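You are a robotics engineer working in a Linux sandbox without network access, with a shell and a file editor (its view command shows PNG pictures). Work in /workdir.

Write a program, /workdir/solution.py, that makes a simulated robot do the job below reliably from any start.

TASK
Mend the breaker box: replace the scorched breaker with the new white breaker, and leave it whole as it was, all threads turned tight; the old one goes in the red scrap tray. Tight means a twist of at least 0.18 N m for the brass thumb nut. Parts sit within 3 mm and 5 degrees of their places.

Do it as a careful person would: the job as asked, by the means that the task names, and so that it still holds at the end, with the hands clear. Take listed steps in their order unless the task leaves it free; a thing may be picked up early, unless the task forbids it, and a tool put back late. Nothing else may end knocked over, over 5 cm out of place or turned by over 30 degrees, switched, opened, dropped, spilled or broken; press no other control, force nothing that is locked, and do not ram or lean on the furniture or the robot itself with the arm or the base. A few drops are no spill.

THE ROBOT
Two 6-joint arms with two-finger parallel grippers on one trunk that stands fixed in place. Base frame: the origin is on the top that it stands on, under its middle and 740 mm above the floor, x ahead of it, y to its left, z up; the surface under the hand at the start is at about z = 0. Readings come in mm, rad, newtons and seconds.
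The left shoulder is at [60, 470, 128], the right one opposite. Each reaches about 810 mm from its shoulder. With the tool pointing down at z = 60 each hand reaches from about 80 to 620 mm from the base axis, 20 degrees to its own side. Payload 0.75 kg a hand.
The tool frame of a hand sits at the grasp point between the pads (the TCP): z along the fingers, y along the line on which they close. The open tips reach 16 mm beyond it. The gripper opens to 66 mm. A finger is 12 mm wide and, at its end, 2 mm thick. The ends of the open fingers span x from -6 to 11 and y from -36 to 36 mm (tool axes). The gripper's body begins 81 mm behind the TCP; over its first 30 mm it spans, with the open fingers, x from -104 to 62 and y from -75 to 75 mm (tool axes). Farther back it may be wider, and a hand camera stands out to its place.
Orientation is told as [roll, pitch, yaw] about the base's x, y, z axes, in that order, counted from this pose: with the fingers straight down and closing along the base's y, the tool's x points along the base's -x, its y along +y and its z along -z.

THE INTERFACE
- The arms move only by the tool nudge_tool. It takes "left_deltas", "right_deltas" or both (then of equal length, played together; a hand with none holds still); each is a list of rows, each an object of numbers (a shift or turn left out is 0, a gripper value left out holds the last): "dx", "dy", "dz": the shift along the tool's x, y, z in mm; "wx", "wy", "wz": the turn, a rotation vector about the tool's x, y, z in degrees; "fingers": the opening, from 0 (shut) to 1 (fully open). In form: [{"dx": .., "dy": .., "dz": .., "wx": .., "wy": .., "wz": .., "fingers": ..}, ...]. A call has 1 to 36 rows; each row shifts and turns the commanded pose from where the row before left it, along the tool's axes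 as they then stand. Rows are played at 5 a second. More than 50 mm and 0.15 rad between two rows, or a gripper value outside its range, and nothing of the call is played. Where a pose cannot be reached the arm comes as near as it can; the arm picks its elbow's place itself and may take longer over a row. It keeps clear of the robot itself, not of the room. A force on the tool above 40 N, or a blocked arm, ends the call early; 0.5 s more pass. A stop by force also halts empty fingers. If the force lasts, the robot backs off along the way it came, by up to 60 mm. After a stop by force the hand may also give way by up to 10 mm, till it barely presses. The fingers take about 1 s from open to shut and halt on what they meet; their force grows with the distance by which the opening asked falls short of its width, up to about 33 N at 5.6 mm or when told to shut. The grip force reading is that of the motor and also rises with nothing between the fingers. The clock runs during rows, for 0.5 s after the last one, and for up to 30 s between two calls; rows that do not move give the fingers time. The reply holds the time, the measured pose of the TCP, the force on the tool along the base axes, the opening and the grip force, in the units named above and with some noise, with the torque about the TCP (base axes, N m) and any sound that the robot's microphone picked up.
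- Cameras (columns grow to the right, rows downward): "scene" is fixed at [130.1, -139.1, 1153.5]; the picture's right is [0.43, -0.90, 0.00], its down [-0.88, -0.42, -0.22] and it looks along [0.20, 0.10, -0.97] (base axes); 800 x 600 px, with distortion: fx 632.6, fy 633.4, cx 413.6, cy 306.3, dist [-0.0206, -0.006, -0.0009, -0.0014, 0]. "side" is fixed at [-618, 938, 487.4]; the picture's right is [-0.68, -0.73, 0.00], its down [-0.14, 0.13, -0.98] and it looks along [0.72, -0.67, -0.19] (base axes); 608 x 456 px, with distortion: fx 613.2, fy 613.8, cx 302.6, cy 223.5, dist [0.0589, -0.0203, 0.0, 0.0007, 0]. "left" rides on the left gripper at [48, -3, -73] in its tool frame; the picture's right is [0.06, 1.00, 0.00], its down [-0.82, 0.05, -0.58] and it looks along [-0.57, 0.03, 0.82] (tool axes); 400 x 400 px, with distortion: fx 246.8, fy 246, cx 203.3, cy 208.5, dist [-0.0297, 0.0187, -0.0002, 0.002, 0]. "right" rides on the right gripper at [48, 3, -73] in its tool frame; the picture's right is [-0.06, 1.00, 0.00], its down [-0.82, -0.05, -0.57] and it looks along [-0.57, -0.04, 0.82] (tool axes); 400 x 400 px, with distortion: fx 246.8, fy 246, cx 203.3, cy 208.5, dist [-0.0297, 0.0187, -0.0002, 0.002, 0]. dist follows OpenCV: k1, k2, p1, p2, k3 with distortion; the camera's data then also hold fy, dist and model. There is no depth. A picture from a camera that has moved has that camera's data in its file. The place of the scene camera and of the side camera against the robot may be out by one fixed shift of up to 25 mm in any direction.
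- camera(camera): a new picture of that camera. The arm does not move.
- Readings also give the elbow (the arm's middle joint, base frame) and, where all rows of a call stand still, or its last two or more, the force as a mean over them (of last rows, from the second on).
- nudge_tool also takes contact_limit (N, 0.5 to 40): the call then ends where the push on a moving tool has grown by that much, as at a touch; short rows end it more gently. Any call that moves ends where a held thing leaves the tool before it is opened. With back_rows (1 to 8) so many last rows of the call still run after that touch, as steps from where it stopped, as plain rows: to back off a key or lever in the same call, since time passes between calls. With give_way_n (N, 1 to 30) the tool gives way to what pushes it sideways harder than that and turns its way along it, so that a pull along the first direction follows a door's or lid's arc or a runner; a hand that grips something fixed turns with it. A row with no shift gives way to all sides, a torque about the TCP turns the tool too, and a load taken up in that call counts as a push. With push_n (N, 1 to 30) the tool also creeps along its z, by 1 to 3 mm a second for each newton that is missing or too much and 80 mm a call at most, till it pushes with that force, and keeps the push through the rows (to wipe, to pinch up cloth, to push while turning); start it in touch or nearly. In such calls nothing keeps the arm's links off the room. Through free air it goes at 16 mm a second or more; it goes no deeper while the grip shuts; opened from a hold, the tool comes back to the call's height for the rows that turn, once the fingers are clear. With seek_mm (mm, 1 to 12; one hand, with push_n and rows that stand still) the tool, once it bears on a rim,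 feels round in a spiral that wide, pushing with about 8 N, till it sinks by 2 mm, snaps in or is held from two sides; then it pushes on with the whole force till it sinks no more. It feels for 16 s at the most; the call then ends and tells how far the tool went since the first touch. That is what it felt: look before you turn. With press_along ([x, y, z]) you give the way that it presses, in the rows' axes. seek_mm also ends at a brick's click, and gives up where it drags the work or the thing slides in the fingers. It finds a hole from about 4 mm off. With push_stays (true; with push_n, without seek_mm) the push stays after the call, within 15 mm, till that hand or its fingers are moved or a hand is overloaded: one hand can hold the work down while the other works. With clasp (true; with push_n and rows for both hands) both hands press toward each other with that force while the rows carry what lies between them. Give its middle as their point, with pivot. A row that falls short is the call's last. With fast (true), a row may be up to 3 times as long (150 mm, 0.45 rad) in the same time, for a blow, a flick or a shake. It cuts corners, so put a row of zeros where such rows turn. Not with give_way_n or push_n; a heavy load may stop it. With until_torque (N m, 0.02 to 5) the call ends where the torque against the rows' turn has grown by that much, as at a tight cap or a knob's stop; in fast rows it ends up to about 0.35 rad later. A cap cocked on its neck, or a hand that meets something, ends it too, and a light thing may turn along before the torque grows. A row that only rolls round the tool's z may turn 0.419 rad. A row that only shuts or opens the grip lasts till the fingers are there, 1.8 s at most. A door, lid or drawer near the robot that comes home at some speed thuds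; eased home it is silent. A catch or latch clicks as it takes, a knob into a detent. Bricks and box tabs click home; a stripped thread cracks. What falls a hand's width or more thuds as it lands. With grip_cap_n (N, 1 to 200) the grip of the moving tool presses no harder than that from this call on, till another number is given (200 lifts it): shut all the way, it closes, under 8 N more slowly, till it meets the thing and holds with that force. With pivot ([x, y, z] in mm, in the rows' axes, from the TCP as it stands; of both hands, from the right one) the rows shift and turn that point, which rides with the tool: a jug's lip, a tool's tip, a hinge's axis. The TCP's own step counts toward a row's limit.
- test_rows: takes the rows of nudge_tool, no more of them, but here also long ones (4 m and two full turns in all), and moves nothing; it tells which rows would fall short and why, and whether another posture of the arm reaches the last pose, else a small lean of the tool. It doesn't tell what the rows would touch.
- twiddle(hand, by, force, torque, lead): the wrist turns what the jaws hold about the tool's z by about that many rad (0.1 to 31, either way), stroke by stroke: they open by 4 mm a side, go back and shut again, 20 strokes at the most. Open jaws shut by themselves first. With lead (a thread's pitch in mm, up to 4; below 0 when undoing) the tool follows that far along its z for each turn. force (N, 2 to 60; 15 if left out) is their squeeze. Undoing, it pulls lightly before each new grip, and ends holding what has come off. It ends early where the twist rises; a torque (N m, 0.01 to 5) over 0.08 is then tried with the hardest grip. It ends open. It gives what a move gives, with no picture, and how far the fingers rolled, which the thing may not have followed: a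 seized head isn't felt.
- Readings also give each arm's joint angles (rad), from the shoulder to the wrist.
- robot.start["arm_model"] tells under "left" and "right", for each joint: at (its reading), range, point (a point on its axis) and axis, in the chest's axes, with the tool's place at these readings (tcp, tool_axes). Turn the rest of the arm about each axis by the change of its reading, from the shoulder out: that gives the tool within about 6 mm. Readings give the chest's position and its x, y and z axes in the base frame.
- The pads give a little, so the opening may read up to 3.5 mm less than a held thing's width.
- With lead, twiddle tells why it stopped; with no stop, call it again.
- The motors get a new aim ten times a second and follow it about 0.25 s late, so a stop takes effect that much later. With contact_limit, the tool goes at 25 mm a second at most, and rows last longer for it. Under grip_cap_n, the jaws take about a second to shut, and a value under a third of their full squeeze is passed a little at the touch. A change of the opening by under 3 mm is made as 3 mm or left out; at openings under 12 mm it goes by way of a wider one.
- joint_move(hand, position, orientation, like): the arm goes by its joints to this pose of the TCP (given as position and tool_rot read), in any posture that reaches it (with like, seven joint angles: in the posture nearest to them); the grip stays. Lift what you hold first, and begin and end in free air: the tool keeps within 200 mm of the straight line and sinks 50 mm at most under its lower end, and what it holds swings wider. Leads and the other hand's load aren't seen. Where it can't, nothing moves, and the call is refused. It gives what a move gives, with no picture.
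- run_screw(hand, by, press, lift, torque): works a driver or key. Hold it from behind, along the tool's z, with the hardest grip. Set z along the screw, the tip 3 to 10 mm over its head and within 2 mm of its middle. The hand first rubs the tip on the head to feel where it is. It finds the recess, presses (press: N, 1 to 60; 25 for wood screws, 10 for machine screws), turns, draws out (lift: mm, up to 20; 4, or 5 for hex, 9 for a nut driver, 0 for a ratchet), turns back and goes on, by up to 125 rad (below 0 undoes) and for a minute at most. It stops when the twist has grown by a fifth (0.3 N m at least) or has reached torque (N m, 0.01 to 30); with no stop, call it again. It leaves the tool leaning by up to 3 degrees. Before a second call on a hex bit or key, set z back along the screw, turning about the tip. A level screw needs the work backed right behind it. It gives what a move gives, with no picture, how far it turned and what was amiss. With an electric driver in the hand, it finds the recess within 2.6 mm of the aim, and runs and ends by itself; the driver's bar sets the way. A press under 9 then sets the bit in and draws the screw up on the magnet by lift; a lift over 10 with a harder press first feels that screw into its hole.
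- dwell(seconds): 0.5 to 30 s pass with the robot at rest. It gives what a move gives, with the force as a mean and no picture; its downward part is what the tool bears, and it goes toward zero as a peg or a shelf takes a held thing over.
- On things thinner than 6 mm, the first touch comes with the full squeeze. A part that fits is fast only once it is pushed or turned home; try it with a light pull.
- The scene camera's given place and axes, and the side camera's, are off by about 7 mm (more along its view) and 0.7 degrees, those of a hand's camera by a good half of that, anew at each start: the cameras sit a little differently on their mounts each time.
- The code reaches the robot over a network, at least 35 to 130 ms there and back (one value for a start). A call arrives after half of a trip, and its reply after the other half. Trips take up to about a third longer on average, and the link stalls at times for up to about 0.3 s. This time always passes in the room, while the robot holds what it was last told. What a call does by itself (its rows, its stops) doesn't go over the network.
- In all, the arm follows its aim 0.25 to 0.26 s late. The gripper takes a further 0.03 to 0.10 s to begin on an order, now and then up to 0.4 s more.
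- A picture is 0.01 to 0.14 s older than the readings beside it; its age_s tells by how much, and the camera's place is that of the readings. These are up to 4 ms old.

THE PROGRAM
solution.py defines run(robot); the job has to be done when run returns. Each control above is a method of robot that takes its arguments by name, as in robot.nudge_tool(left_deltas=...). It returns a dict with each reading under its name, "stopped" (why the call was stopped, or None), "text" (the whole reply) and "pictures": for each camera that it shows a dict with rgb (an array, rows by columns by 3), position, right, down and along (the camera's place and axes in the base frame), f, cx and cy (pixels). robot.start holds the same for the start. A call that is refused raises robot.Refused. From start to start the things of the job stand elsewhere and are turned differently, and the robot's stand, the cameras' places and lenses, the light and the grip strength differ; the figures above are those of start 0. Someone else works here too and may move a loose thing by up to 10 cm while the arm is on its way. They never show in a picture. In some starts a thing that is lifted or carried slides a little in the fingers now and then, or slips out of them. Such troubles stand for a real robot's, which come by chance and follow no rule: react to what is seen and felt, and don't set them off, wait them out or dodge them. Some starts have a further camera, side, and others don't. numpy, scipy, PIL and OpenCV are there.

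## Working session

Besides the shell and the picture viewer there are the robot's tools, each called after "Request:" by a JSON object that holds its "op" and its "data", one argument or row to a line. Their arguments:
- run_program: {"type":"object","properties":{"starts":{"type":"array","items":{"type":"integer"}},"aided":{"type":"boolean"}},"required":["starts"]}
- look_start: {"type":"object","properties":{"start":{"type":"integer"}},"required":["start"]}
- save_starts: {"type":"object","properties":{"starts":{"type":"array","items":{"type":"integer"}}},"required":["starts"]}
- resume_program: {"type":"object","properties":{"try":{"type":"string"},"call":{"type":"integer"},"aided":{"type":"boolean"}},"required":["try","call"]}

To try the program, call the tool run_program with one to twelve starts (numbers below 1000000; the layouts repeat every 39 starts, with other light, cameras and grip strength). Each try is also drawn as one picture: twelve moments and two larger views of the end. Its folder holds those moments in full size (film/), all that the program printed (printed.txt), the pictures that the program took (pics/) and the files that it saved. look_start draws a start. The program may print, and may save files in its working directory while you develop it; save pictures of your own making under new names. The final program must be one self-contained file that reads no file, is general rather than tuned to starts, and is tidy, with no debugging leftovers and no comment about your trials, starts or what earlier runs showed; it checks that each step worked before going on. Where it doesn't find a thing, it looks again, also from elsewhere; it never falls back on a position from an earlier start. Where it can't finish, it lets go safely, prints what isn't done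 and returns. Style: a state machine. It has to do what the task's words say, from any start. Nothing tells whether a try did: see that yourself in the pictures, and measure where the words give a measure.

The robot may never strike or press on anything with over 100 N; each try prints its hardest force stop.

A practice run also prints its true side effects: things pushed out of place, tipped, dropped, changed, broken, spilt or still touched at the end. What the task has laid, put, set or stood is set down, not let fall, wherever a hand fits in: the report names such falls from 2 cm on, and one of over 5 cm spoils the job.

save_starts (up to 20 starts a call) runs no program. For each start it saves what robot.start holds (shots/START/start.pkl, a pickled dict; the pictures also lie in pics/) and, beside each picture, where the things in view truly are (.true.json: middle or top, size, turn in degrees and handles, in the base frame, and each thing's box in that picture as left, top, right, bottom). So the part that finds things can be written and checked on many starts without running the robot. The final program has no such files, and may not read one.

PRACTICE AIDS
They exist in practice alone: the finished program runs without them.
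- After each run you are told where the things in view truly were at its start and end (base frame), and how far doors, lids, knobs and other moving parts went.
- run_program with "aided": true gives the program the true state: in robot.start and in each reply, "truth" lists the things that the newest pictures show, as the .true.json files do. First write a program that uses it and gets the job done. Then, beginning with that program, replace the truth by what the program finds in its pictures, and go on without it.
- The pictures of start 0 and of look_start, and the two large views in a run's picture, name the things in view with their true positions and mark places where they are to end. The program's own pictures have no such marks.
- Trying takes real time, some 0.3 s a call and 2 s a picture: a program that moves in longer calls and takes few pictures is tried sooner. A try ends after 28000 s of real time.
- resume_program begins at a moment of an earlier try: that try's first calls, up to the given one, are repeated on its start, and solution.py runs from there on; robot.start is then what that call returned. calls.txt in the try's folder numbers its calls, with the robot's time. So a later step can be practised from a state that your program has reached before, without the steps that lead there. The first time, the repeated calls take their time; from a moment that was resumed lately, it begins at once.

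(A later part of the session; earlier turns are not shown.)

View /workdir/tmp/sheet044_234.png

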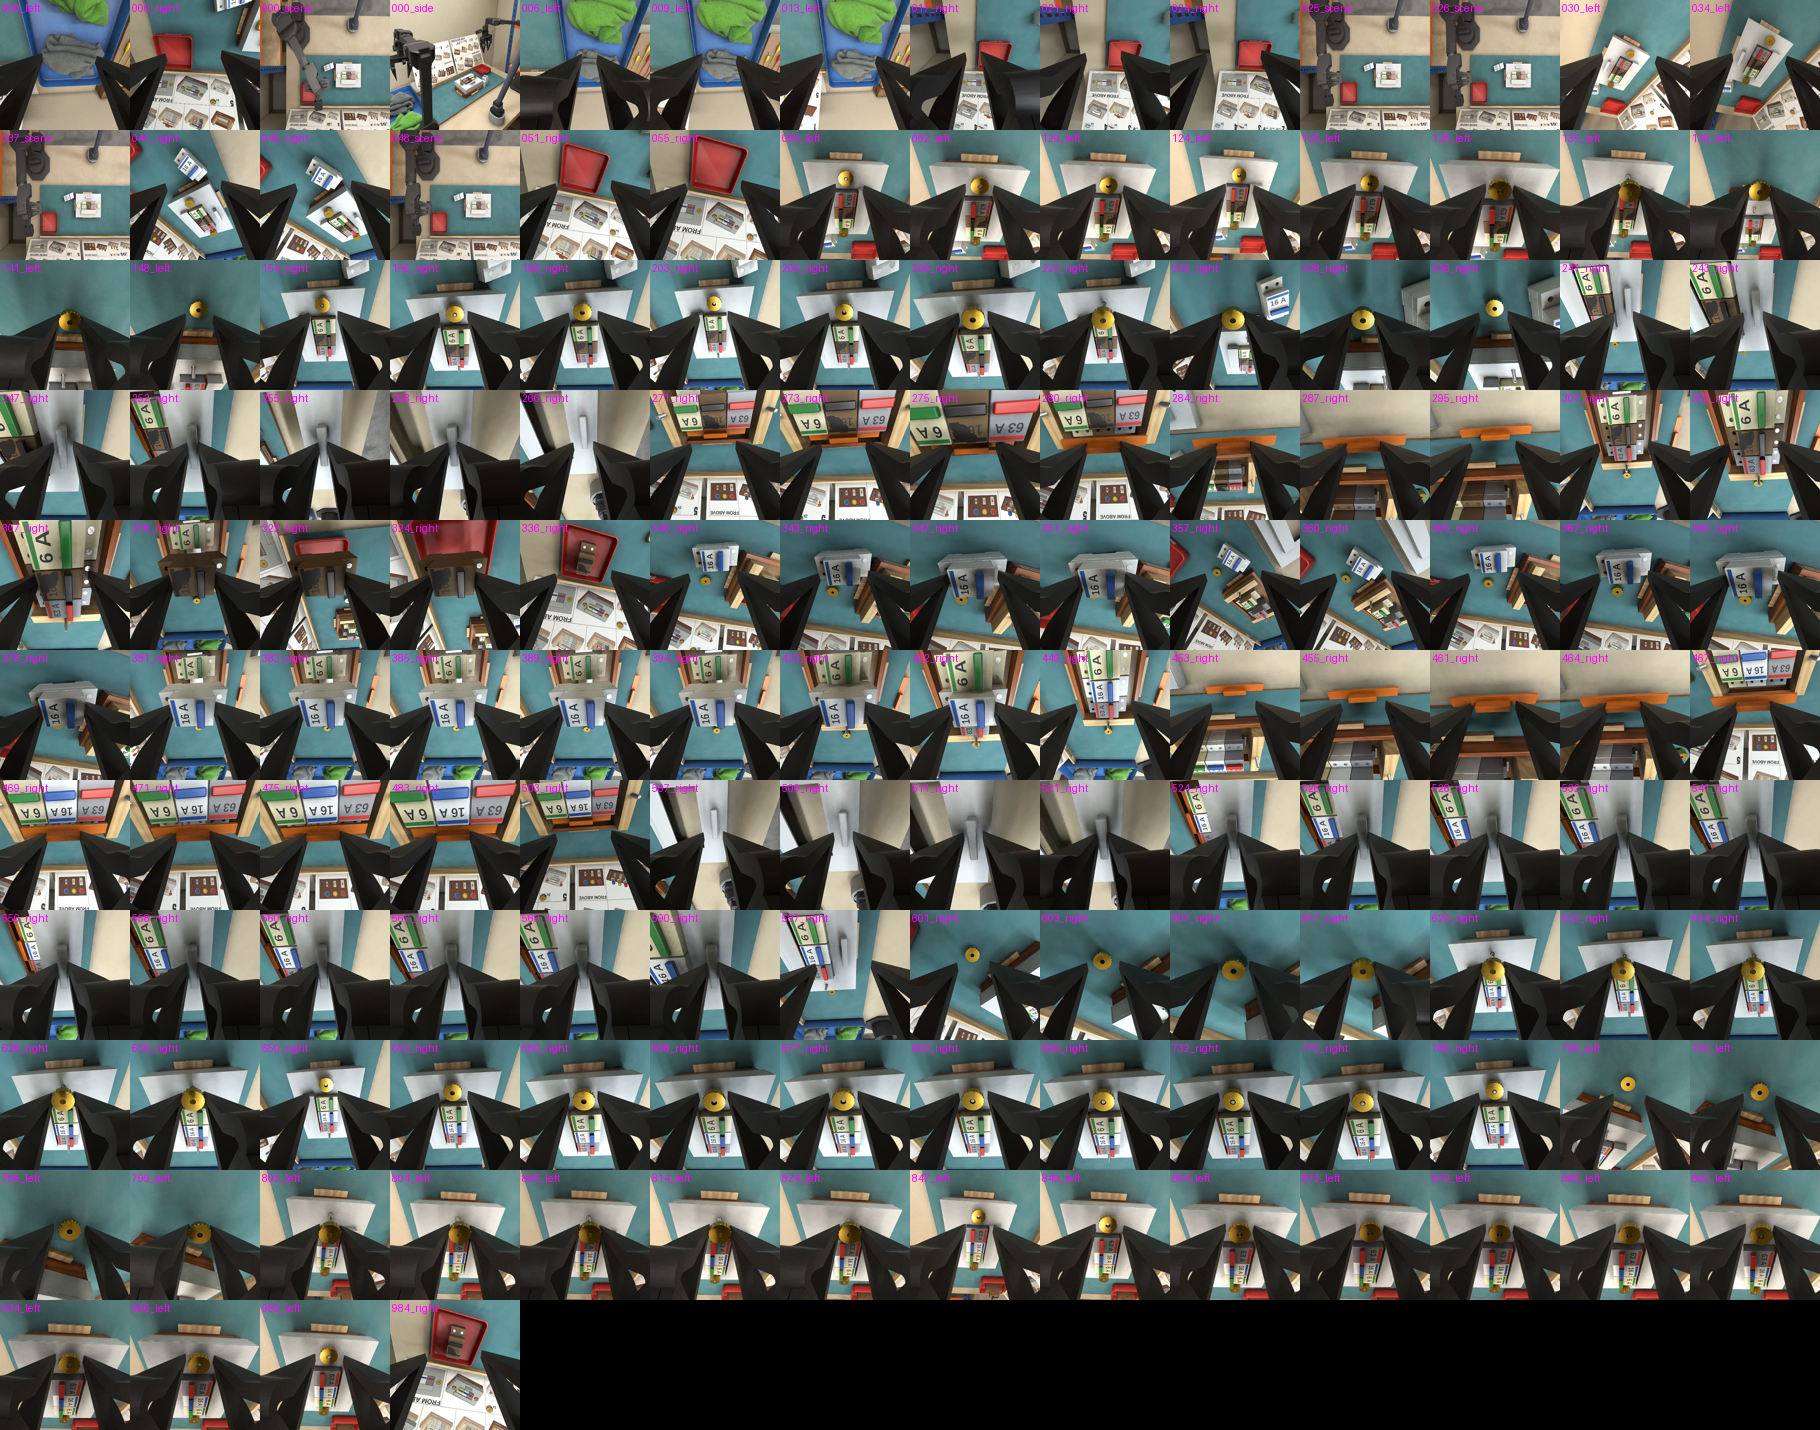

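View /workdir/tmp/sheet044_224.png

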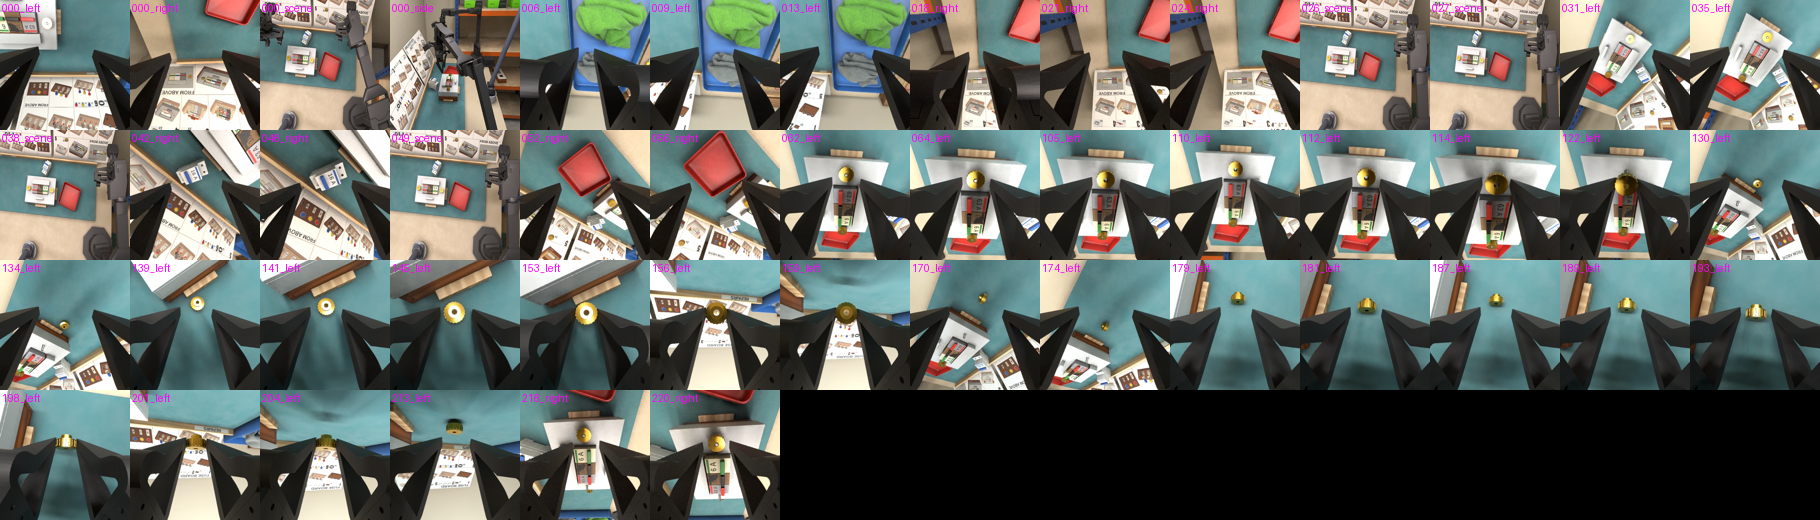

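View /workdir/tmp/sheet044_226.png

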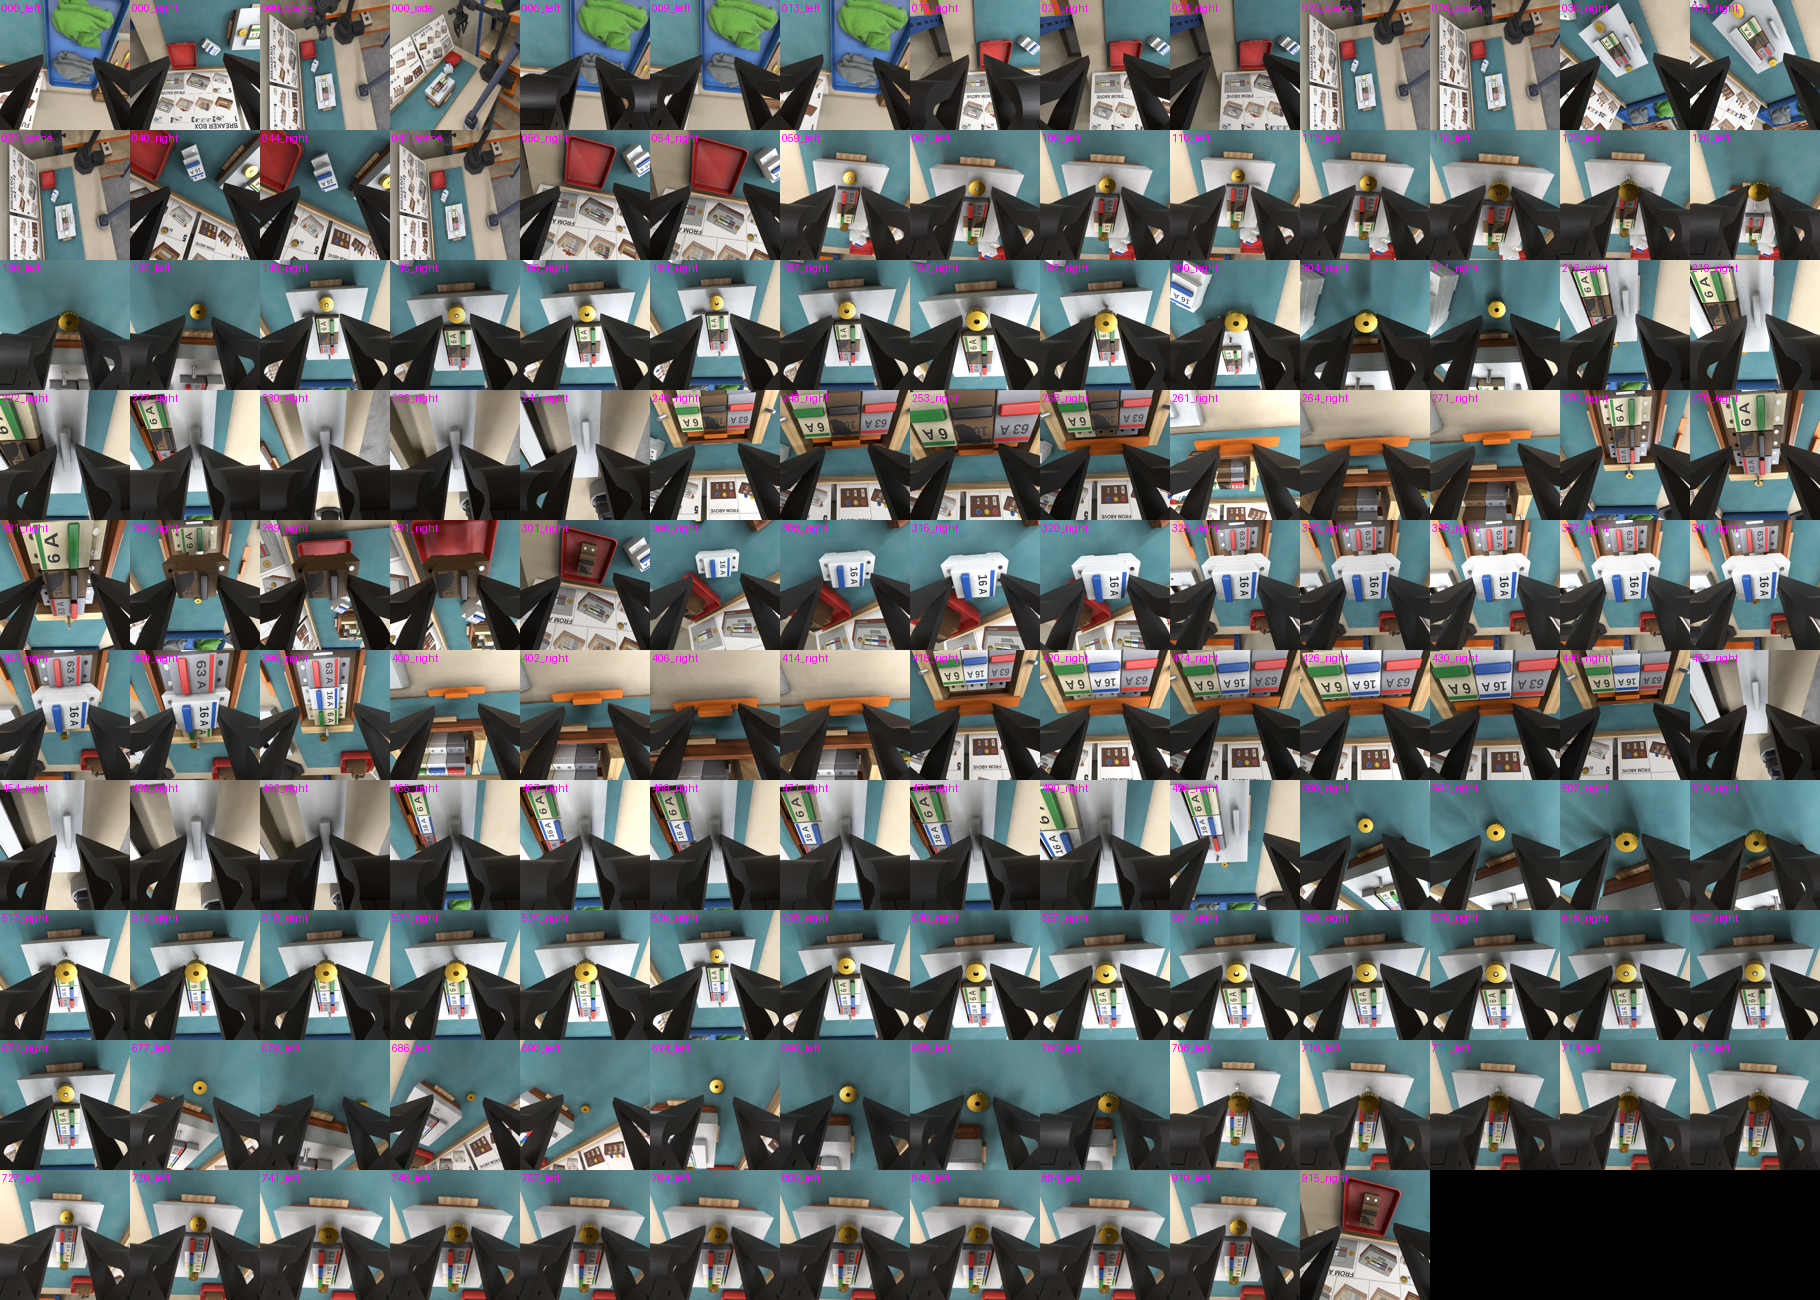

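```bash
cd /workdir && for r in 025_start72 024_start29 021_start33; do echo "#### $r"; grep -A8 "^== tighten" runs/$r/dbg.txt | cut -c1-230 | head -24; done
```

```text
#### 025_start72
== tighten:right 696 t 986.3 shift [0.4 3.3 1.4] [ 0.9  2.2 -4.7]
   699 box 0.79 348 [-0.2  0.7  0.1 -0.  -0.  -0.2] 0.3s
   699 left thumb nut 0.68 76 [ 0.2 -0.1 -0.8 -0.   0.   0. ] 0.1s
   turn h 0.4 True 27 35 36
   711 box 0.73 374 [ 0.2 -0.3 -0.1 -0.   0.1  0.1] 0.3s
   711 left thumb nut 0.62 72 [ 0.  -0.1  0.1  0.   0.  -0. ] 0.1s
   true [([141.0, 55.0, 8.0], -35.0, 0), ([317.0, -177.0, 81.0], 25.0, 0)]
== take:left 711 t 1002.6 shift [0.8 3.4 1.4] [ 1.   2.2 -4.8]
   grip right lean 0 True open 38.5 tilt 0 yaw 87 4.2s
--
== tighten:left 886 t 1229.9 shift [1.2 2.9 3.1] [ 0.4  2.  -4.4]
   889 box 0.70 372 [-0.2 -0.4 -0.1 -0.  -0.1 -0.2] 0.2s
   889 left thumb nut 0.58 63 [-0.6  0.2 -0.7 -0.  -0.1  0. ] 0.2s
   turn h 0.1 True 16 21 31 34 35
   903 box 0.72 435 [ 0.1 -0.1  0.1  0.   0.1  0.3] 0.3s
   903 left thumb nut 0.75 85 [-0.5  0.2 -0.2 -0.  -0.   0. ] 0.1s
   true [([317.0, -15.0, 81.0], 65.0, 0), ([317.0, -177.0, 81.0], 25.0, 0)]
== finish: 903 t 1253.3 shift [1.6 3.  3. ] [ 0.4  2.1 -4.3]
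   907 box 0.83 155 [ 0.2 -5.  -1.2  0.7  1.1 -0.4] 0.2s
#### 024_start29
== tighten:right 623 t 921.8 shift [ 1.9  0.3 -1.1] [-0.8 -2.7  1.8]
   626 box 0.73 338 [-0.5 -0.2  0.2  0.  -0.   0.1] 0.3s
   626 left thumb nut 0.55 62 [-0.1 -0.  -0.6 -0.   0.  -0. ] 0.3s
   turn h 1.3 True 17 17 3 13 13 28 33 40
   642 box 0.78 375 [ 0.2 -0.1 -0.3 -0.   0.1 -0.3] 0.4s
   642 left thumb nut 0.69 79 [-0.1  0.1 -0.3 -0.   0.  -0. ] 0.1s
   true [([324.0, 111.0, 20.0], 25.0, 0), ([317.0, -127.0, 81.0], 15.0, 0)]
== take:left 642 t 944.5 shift [ 1.7  0.  -1.2] [-0.7 -2.7  1.5]
   grip left lean 0 True open 38.5 tilt 0 yaw -70 4.7s
--
== tighten:left 797 t 1165.0 shift [2.4 5.4 1.9] [1.1 3.8 0.1]
   800 box 0.70 230 [-0.   0.  -0.3 -0.  -0.1 -0.3] 0.2s
   800 left thumb nut 0.60 68 [-0.2  0.3 -0.6 -0.   0.   0. ] 0.3s
   settle 6 [ 0.7 -0.2 -0.1  1.2  0.6  0. ]
   turn h -0.1 True 21 28 30 29 26 22 16 12 3 15 27 35 43
   826 box 0.73 262 [-0.   0.1  0.4  0.   0.1 -0.1] 0.2s
   826 left thumb nut 0.68 73 [-0.3  0.4 -0.1 -0.  -0.   0. ] 0.1s
   true [([317.0, 37.0, 81.0], -41.0, 0), ([318.0, -125.0, 81.0], 15.0, 0)]
== finish: 826 t 1196.6 shift [2.4 5.4 2. ] [ 1.   3.8 -0.2]
#### 021_start33
== tighten:right 733 t 939.1 shift [-1.7  1.7  1.2] [ 0.9  2.2 -5.3]
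   736 box 0.80 346 [ 0.1  0.   0.2 -0.1 -0.   0.1] 0.3s
   736 left thumb nut 0.65 52 [ 0.1 -0.  -0.7 -0.   0.   0. ] 0.1s
   turn h 0.3 True 30 32 48
   751 box 0.81 371 [-0.2  0.3  0.3  0.   0.1  0.2] 0.3s
   751 left thumb nut 0.72 58 [ 0.1  0.  -0.2 -0.   0.   0. ] 0.1s
   true [([222.0, 47.0, 20.0], -34.0, 0), ([319.0, -176.0, 81.0], 62.0, 0)]
== take:left 751 t 958.4 shift [-1.4  1.5  1.6] [ 1.   2.2 -5. ]
   grip right lean 0 True open 38.5 tilt 0 yaw 90 3.1s
--
== tighten:left 940 t 1201.9 shift [-0.8 -0.2  2.7] [ 0.7  2.4 -4.3]
   943 box 0.80 389 [ 0.3 -0.   0.1 -0.   0.  -0.2] 0.2s
   943 left thumb nut 0.61 49 [-0.4 -0.3 -0.8  0.1 -0.   0. ] 0.0s
   turn h -0.1 True 10 17 32 35
   955 box 0.78 404 [ 0.1  0.1  0.2 -0.1  0.2  0.3] 0.3s
   955 left thumb nut 0.79 63 [-0.3 -0.4 -0.5  0.  -0.   0. ] 0.1s
   true [([319.0, -13.0, 81.0], 140.0, 0), ([318.0, -175.0, 81.0], 61.0, 0)]
== finish: 955 t 1224.2 shift [-0.9 -0.6  2.9] [ 0.5  2.4 -4.3]
   957 box 0.83 115 [ 2.9 -3.7 -3.2  0.9  1.2  0.1] 0.1s
```

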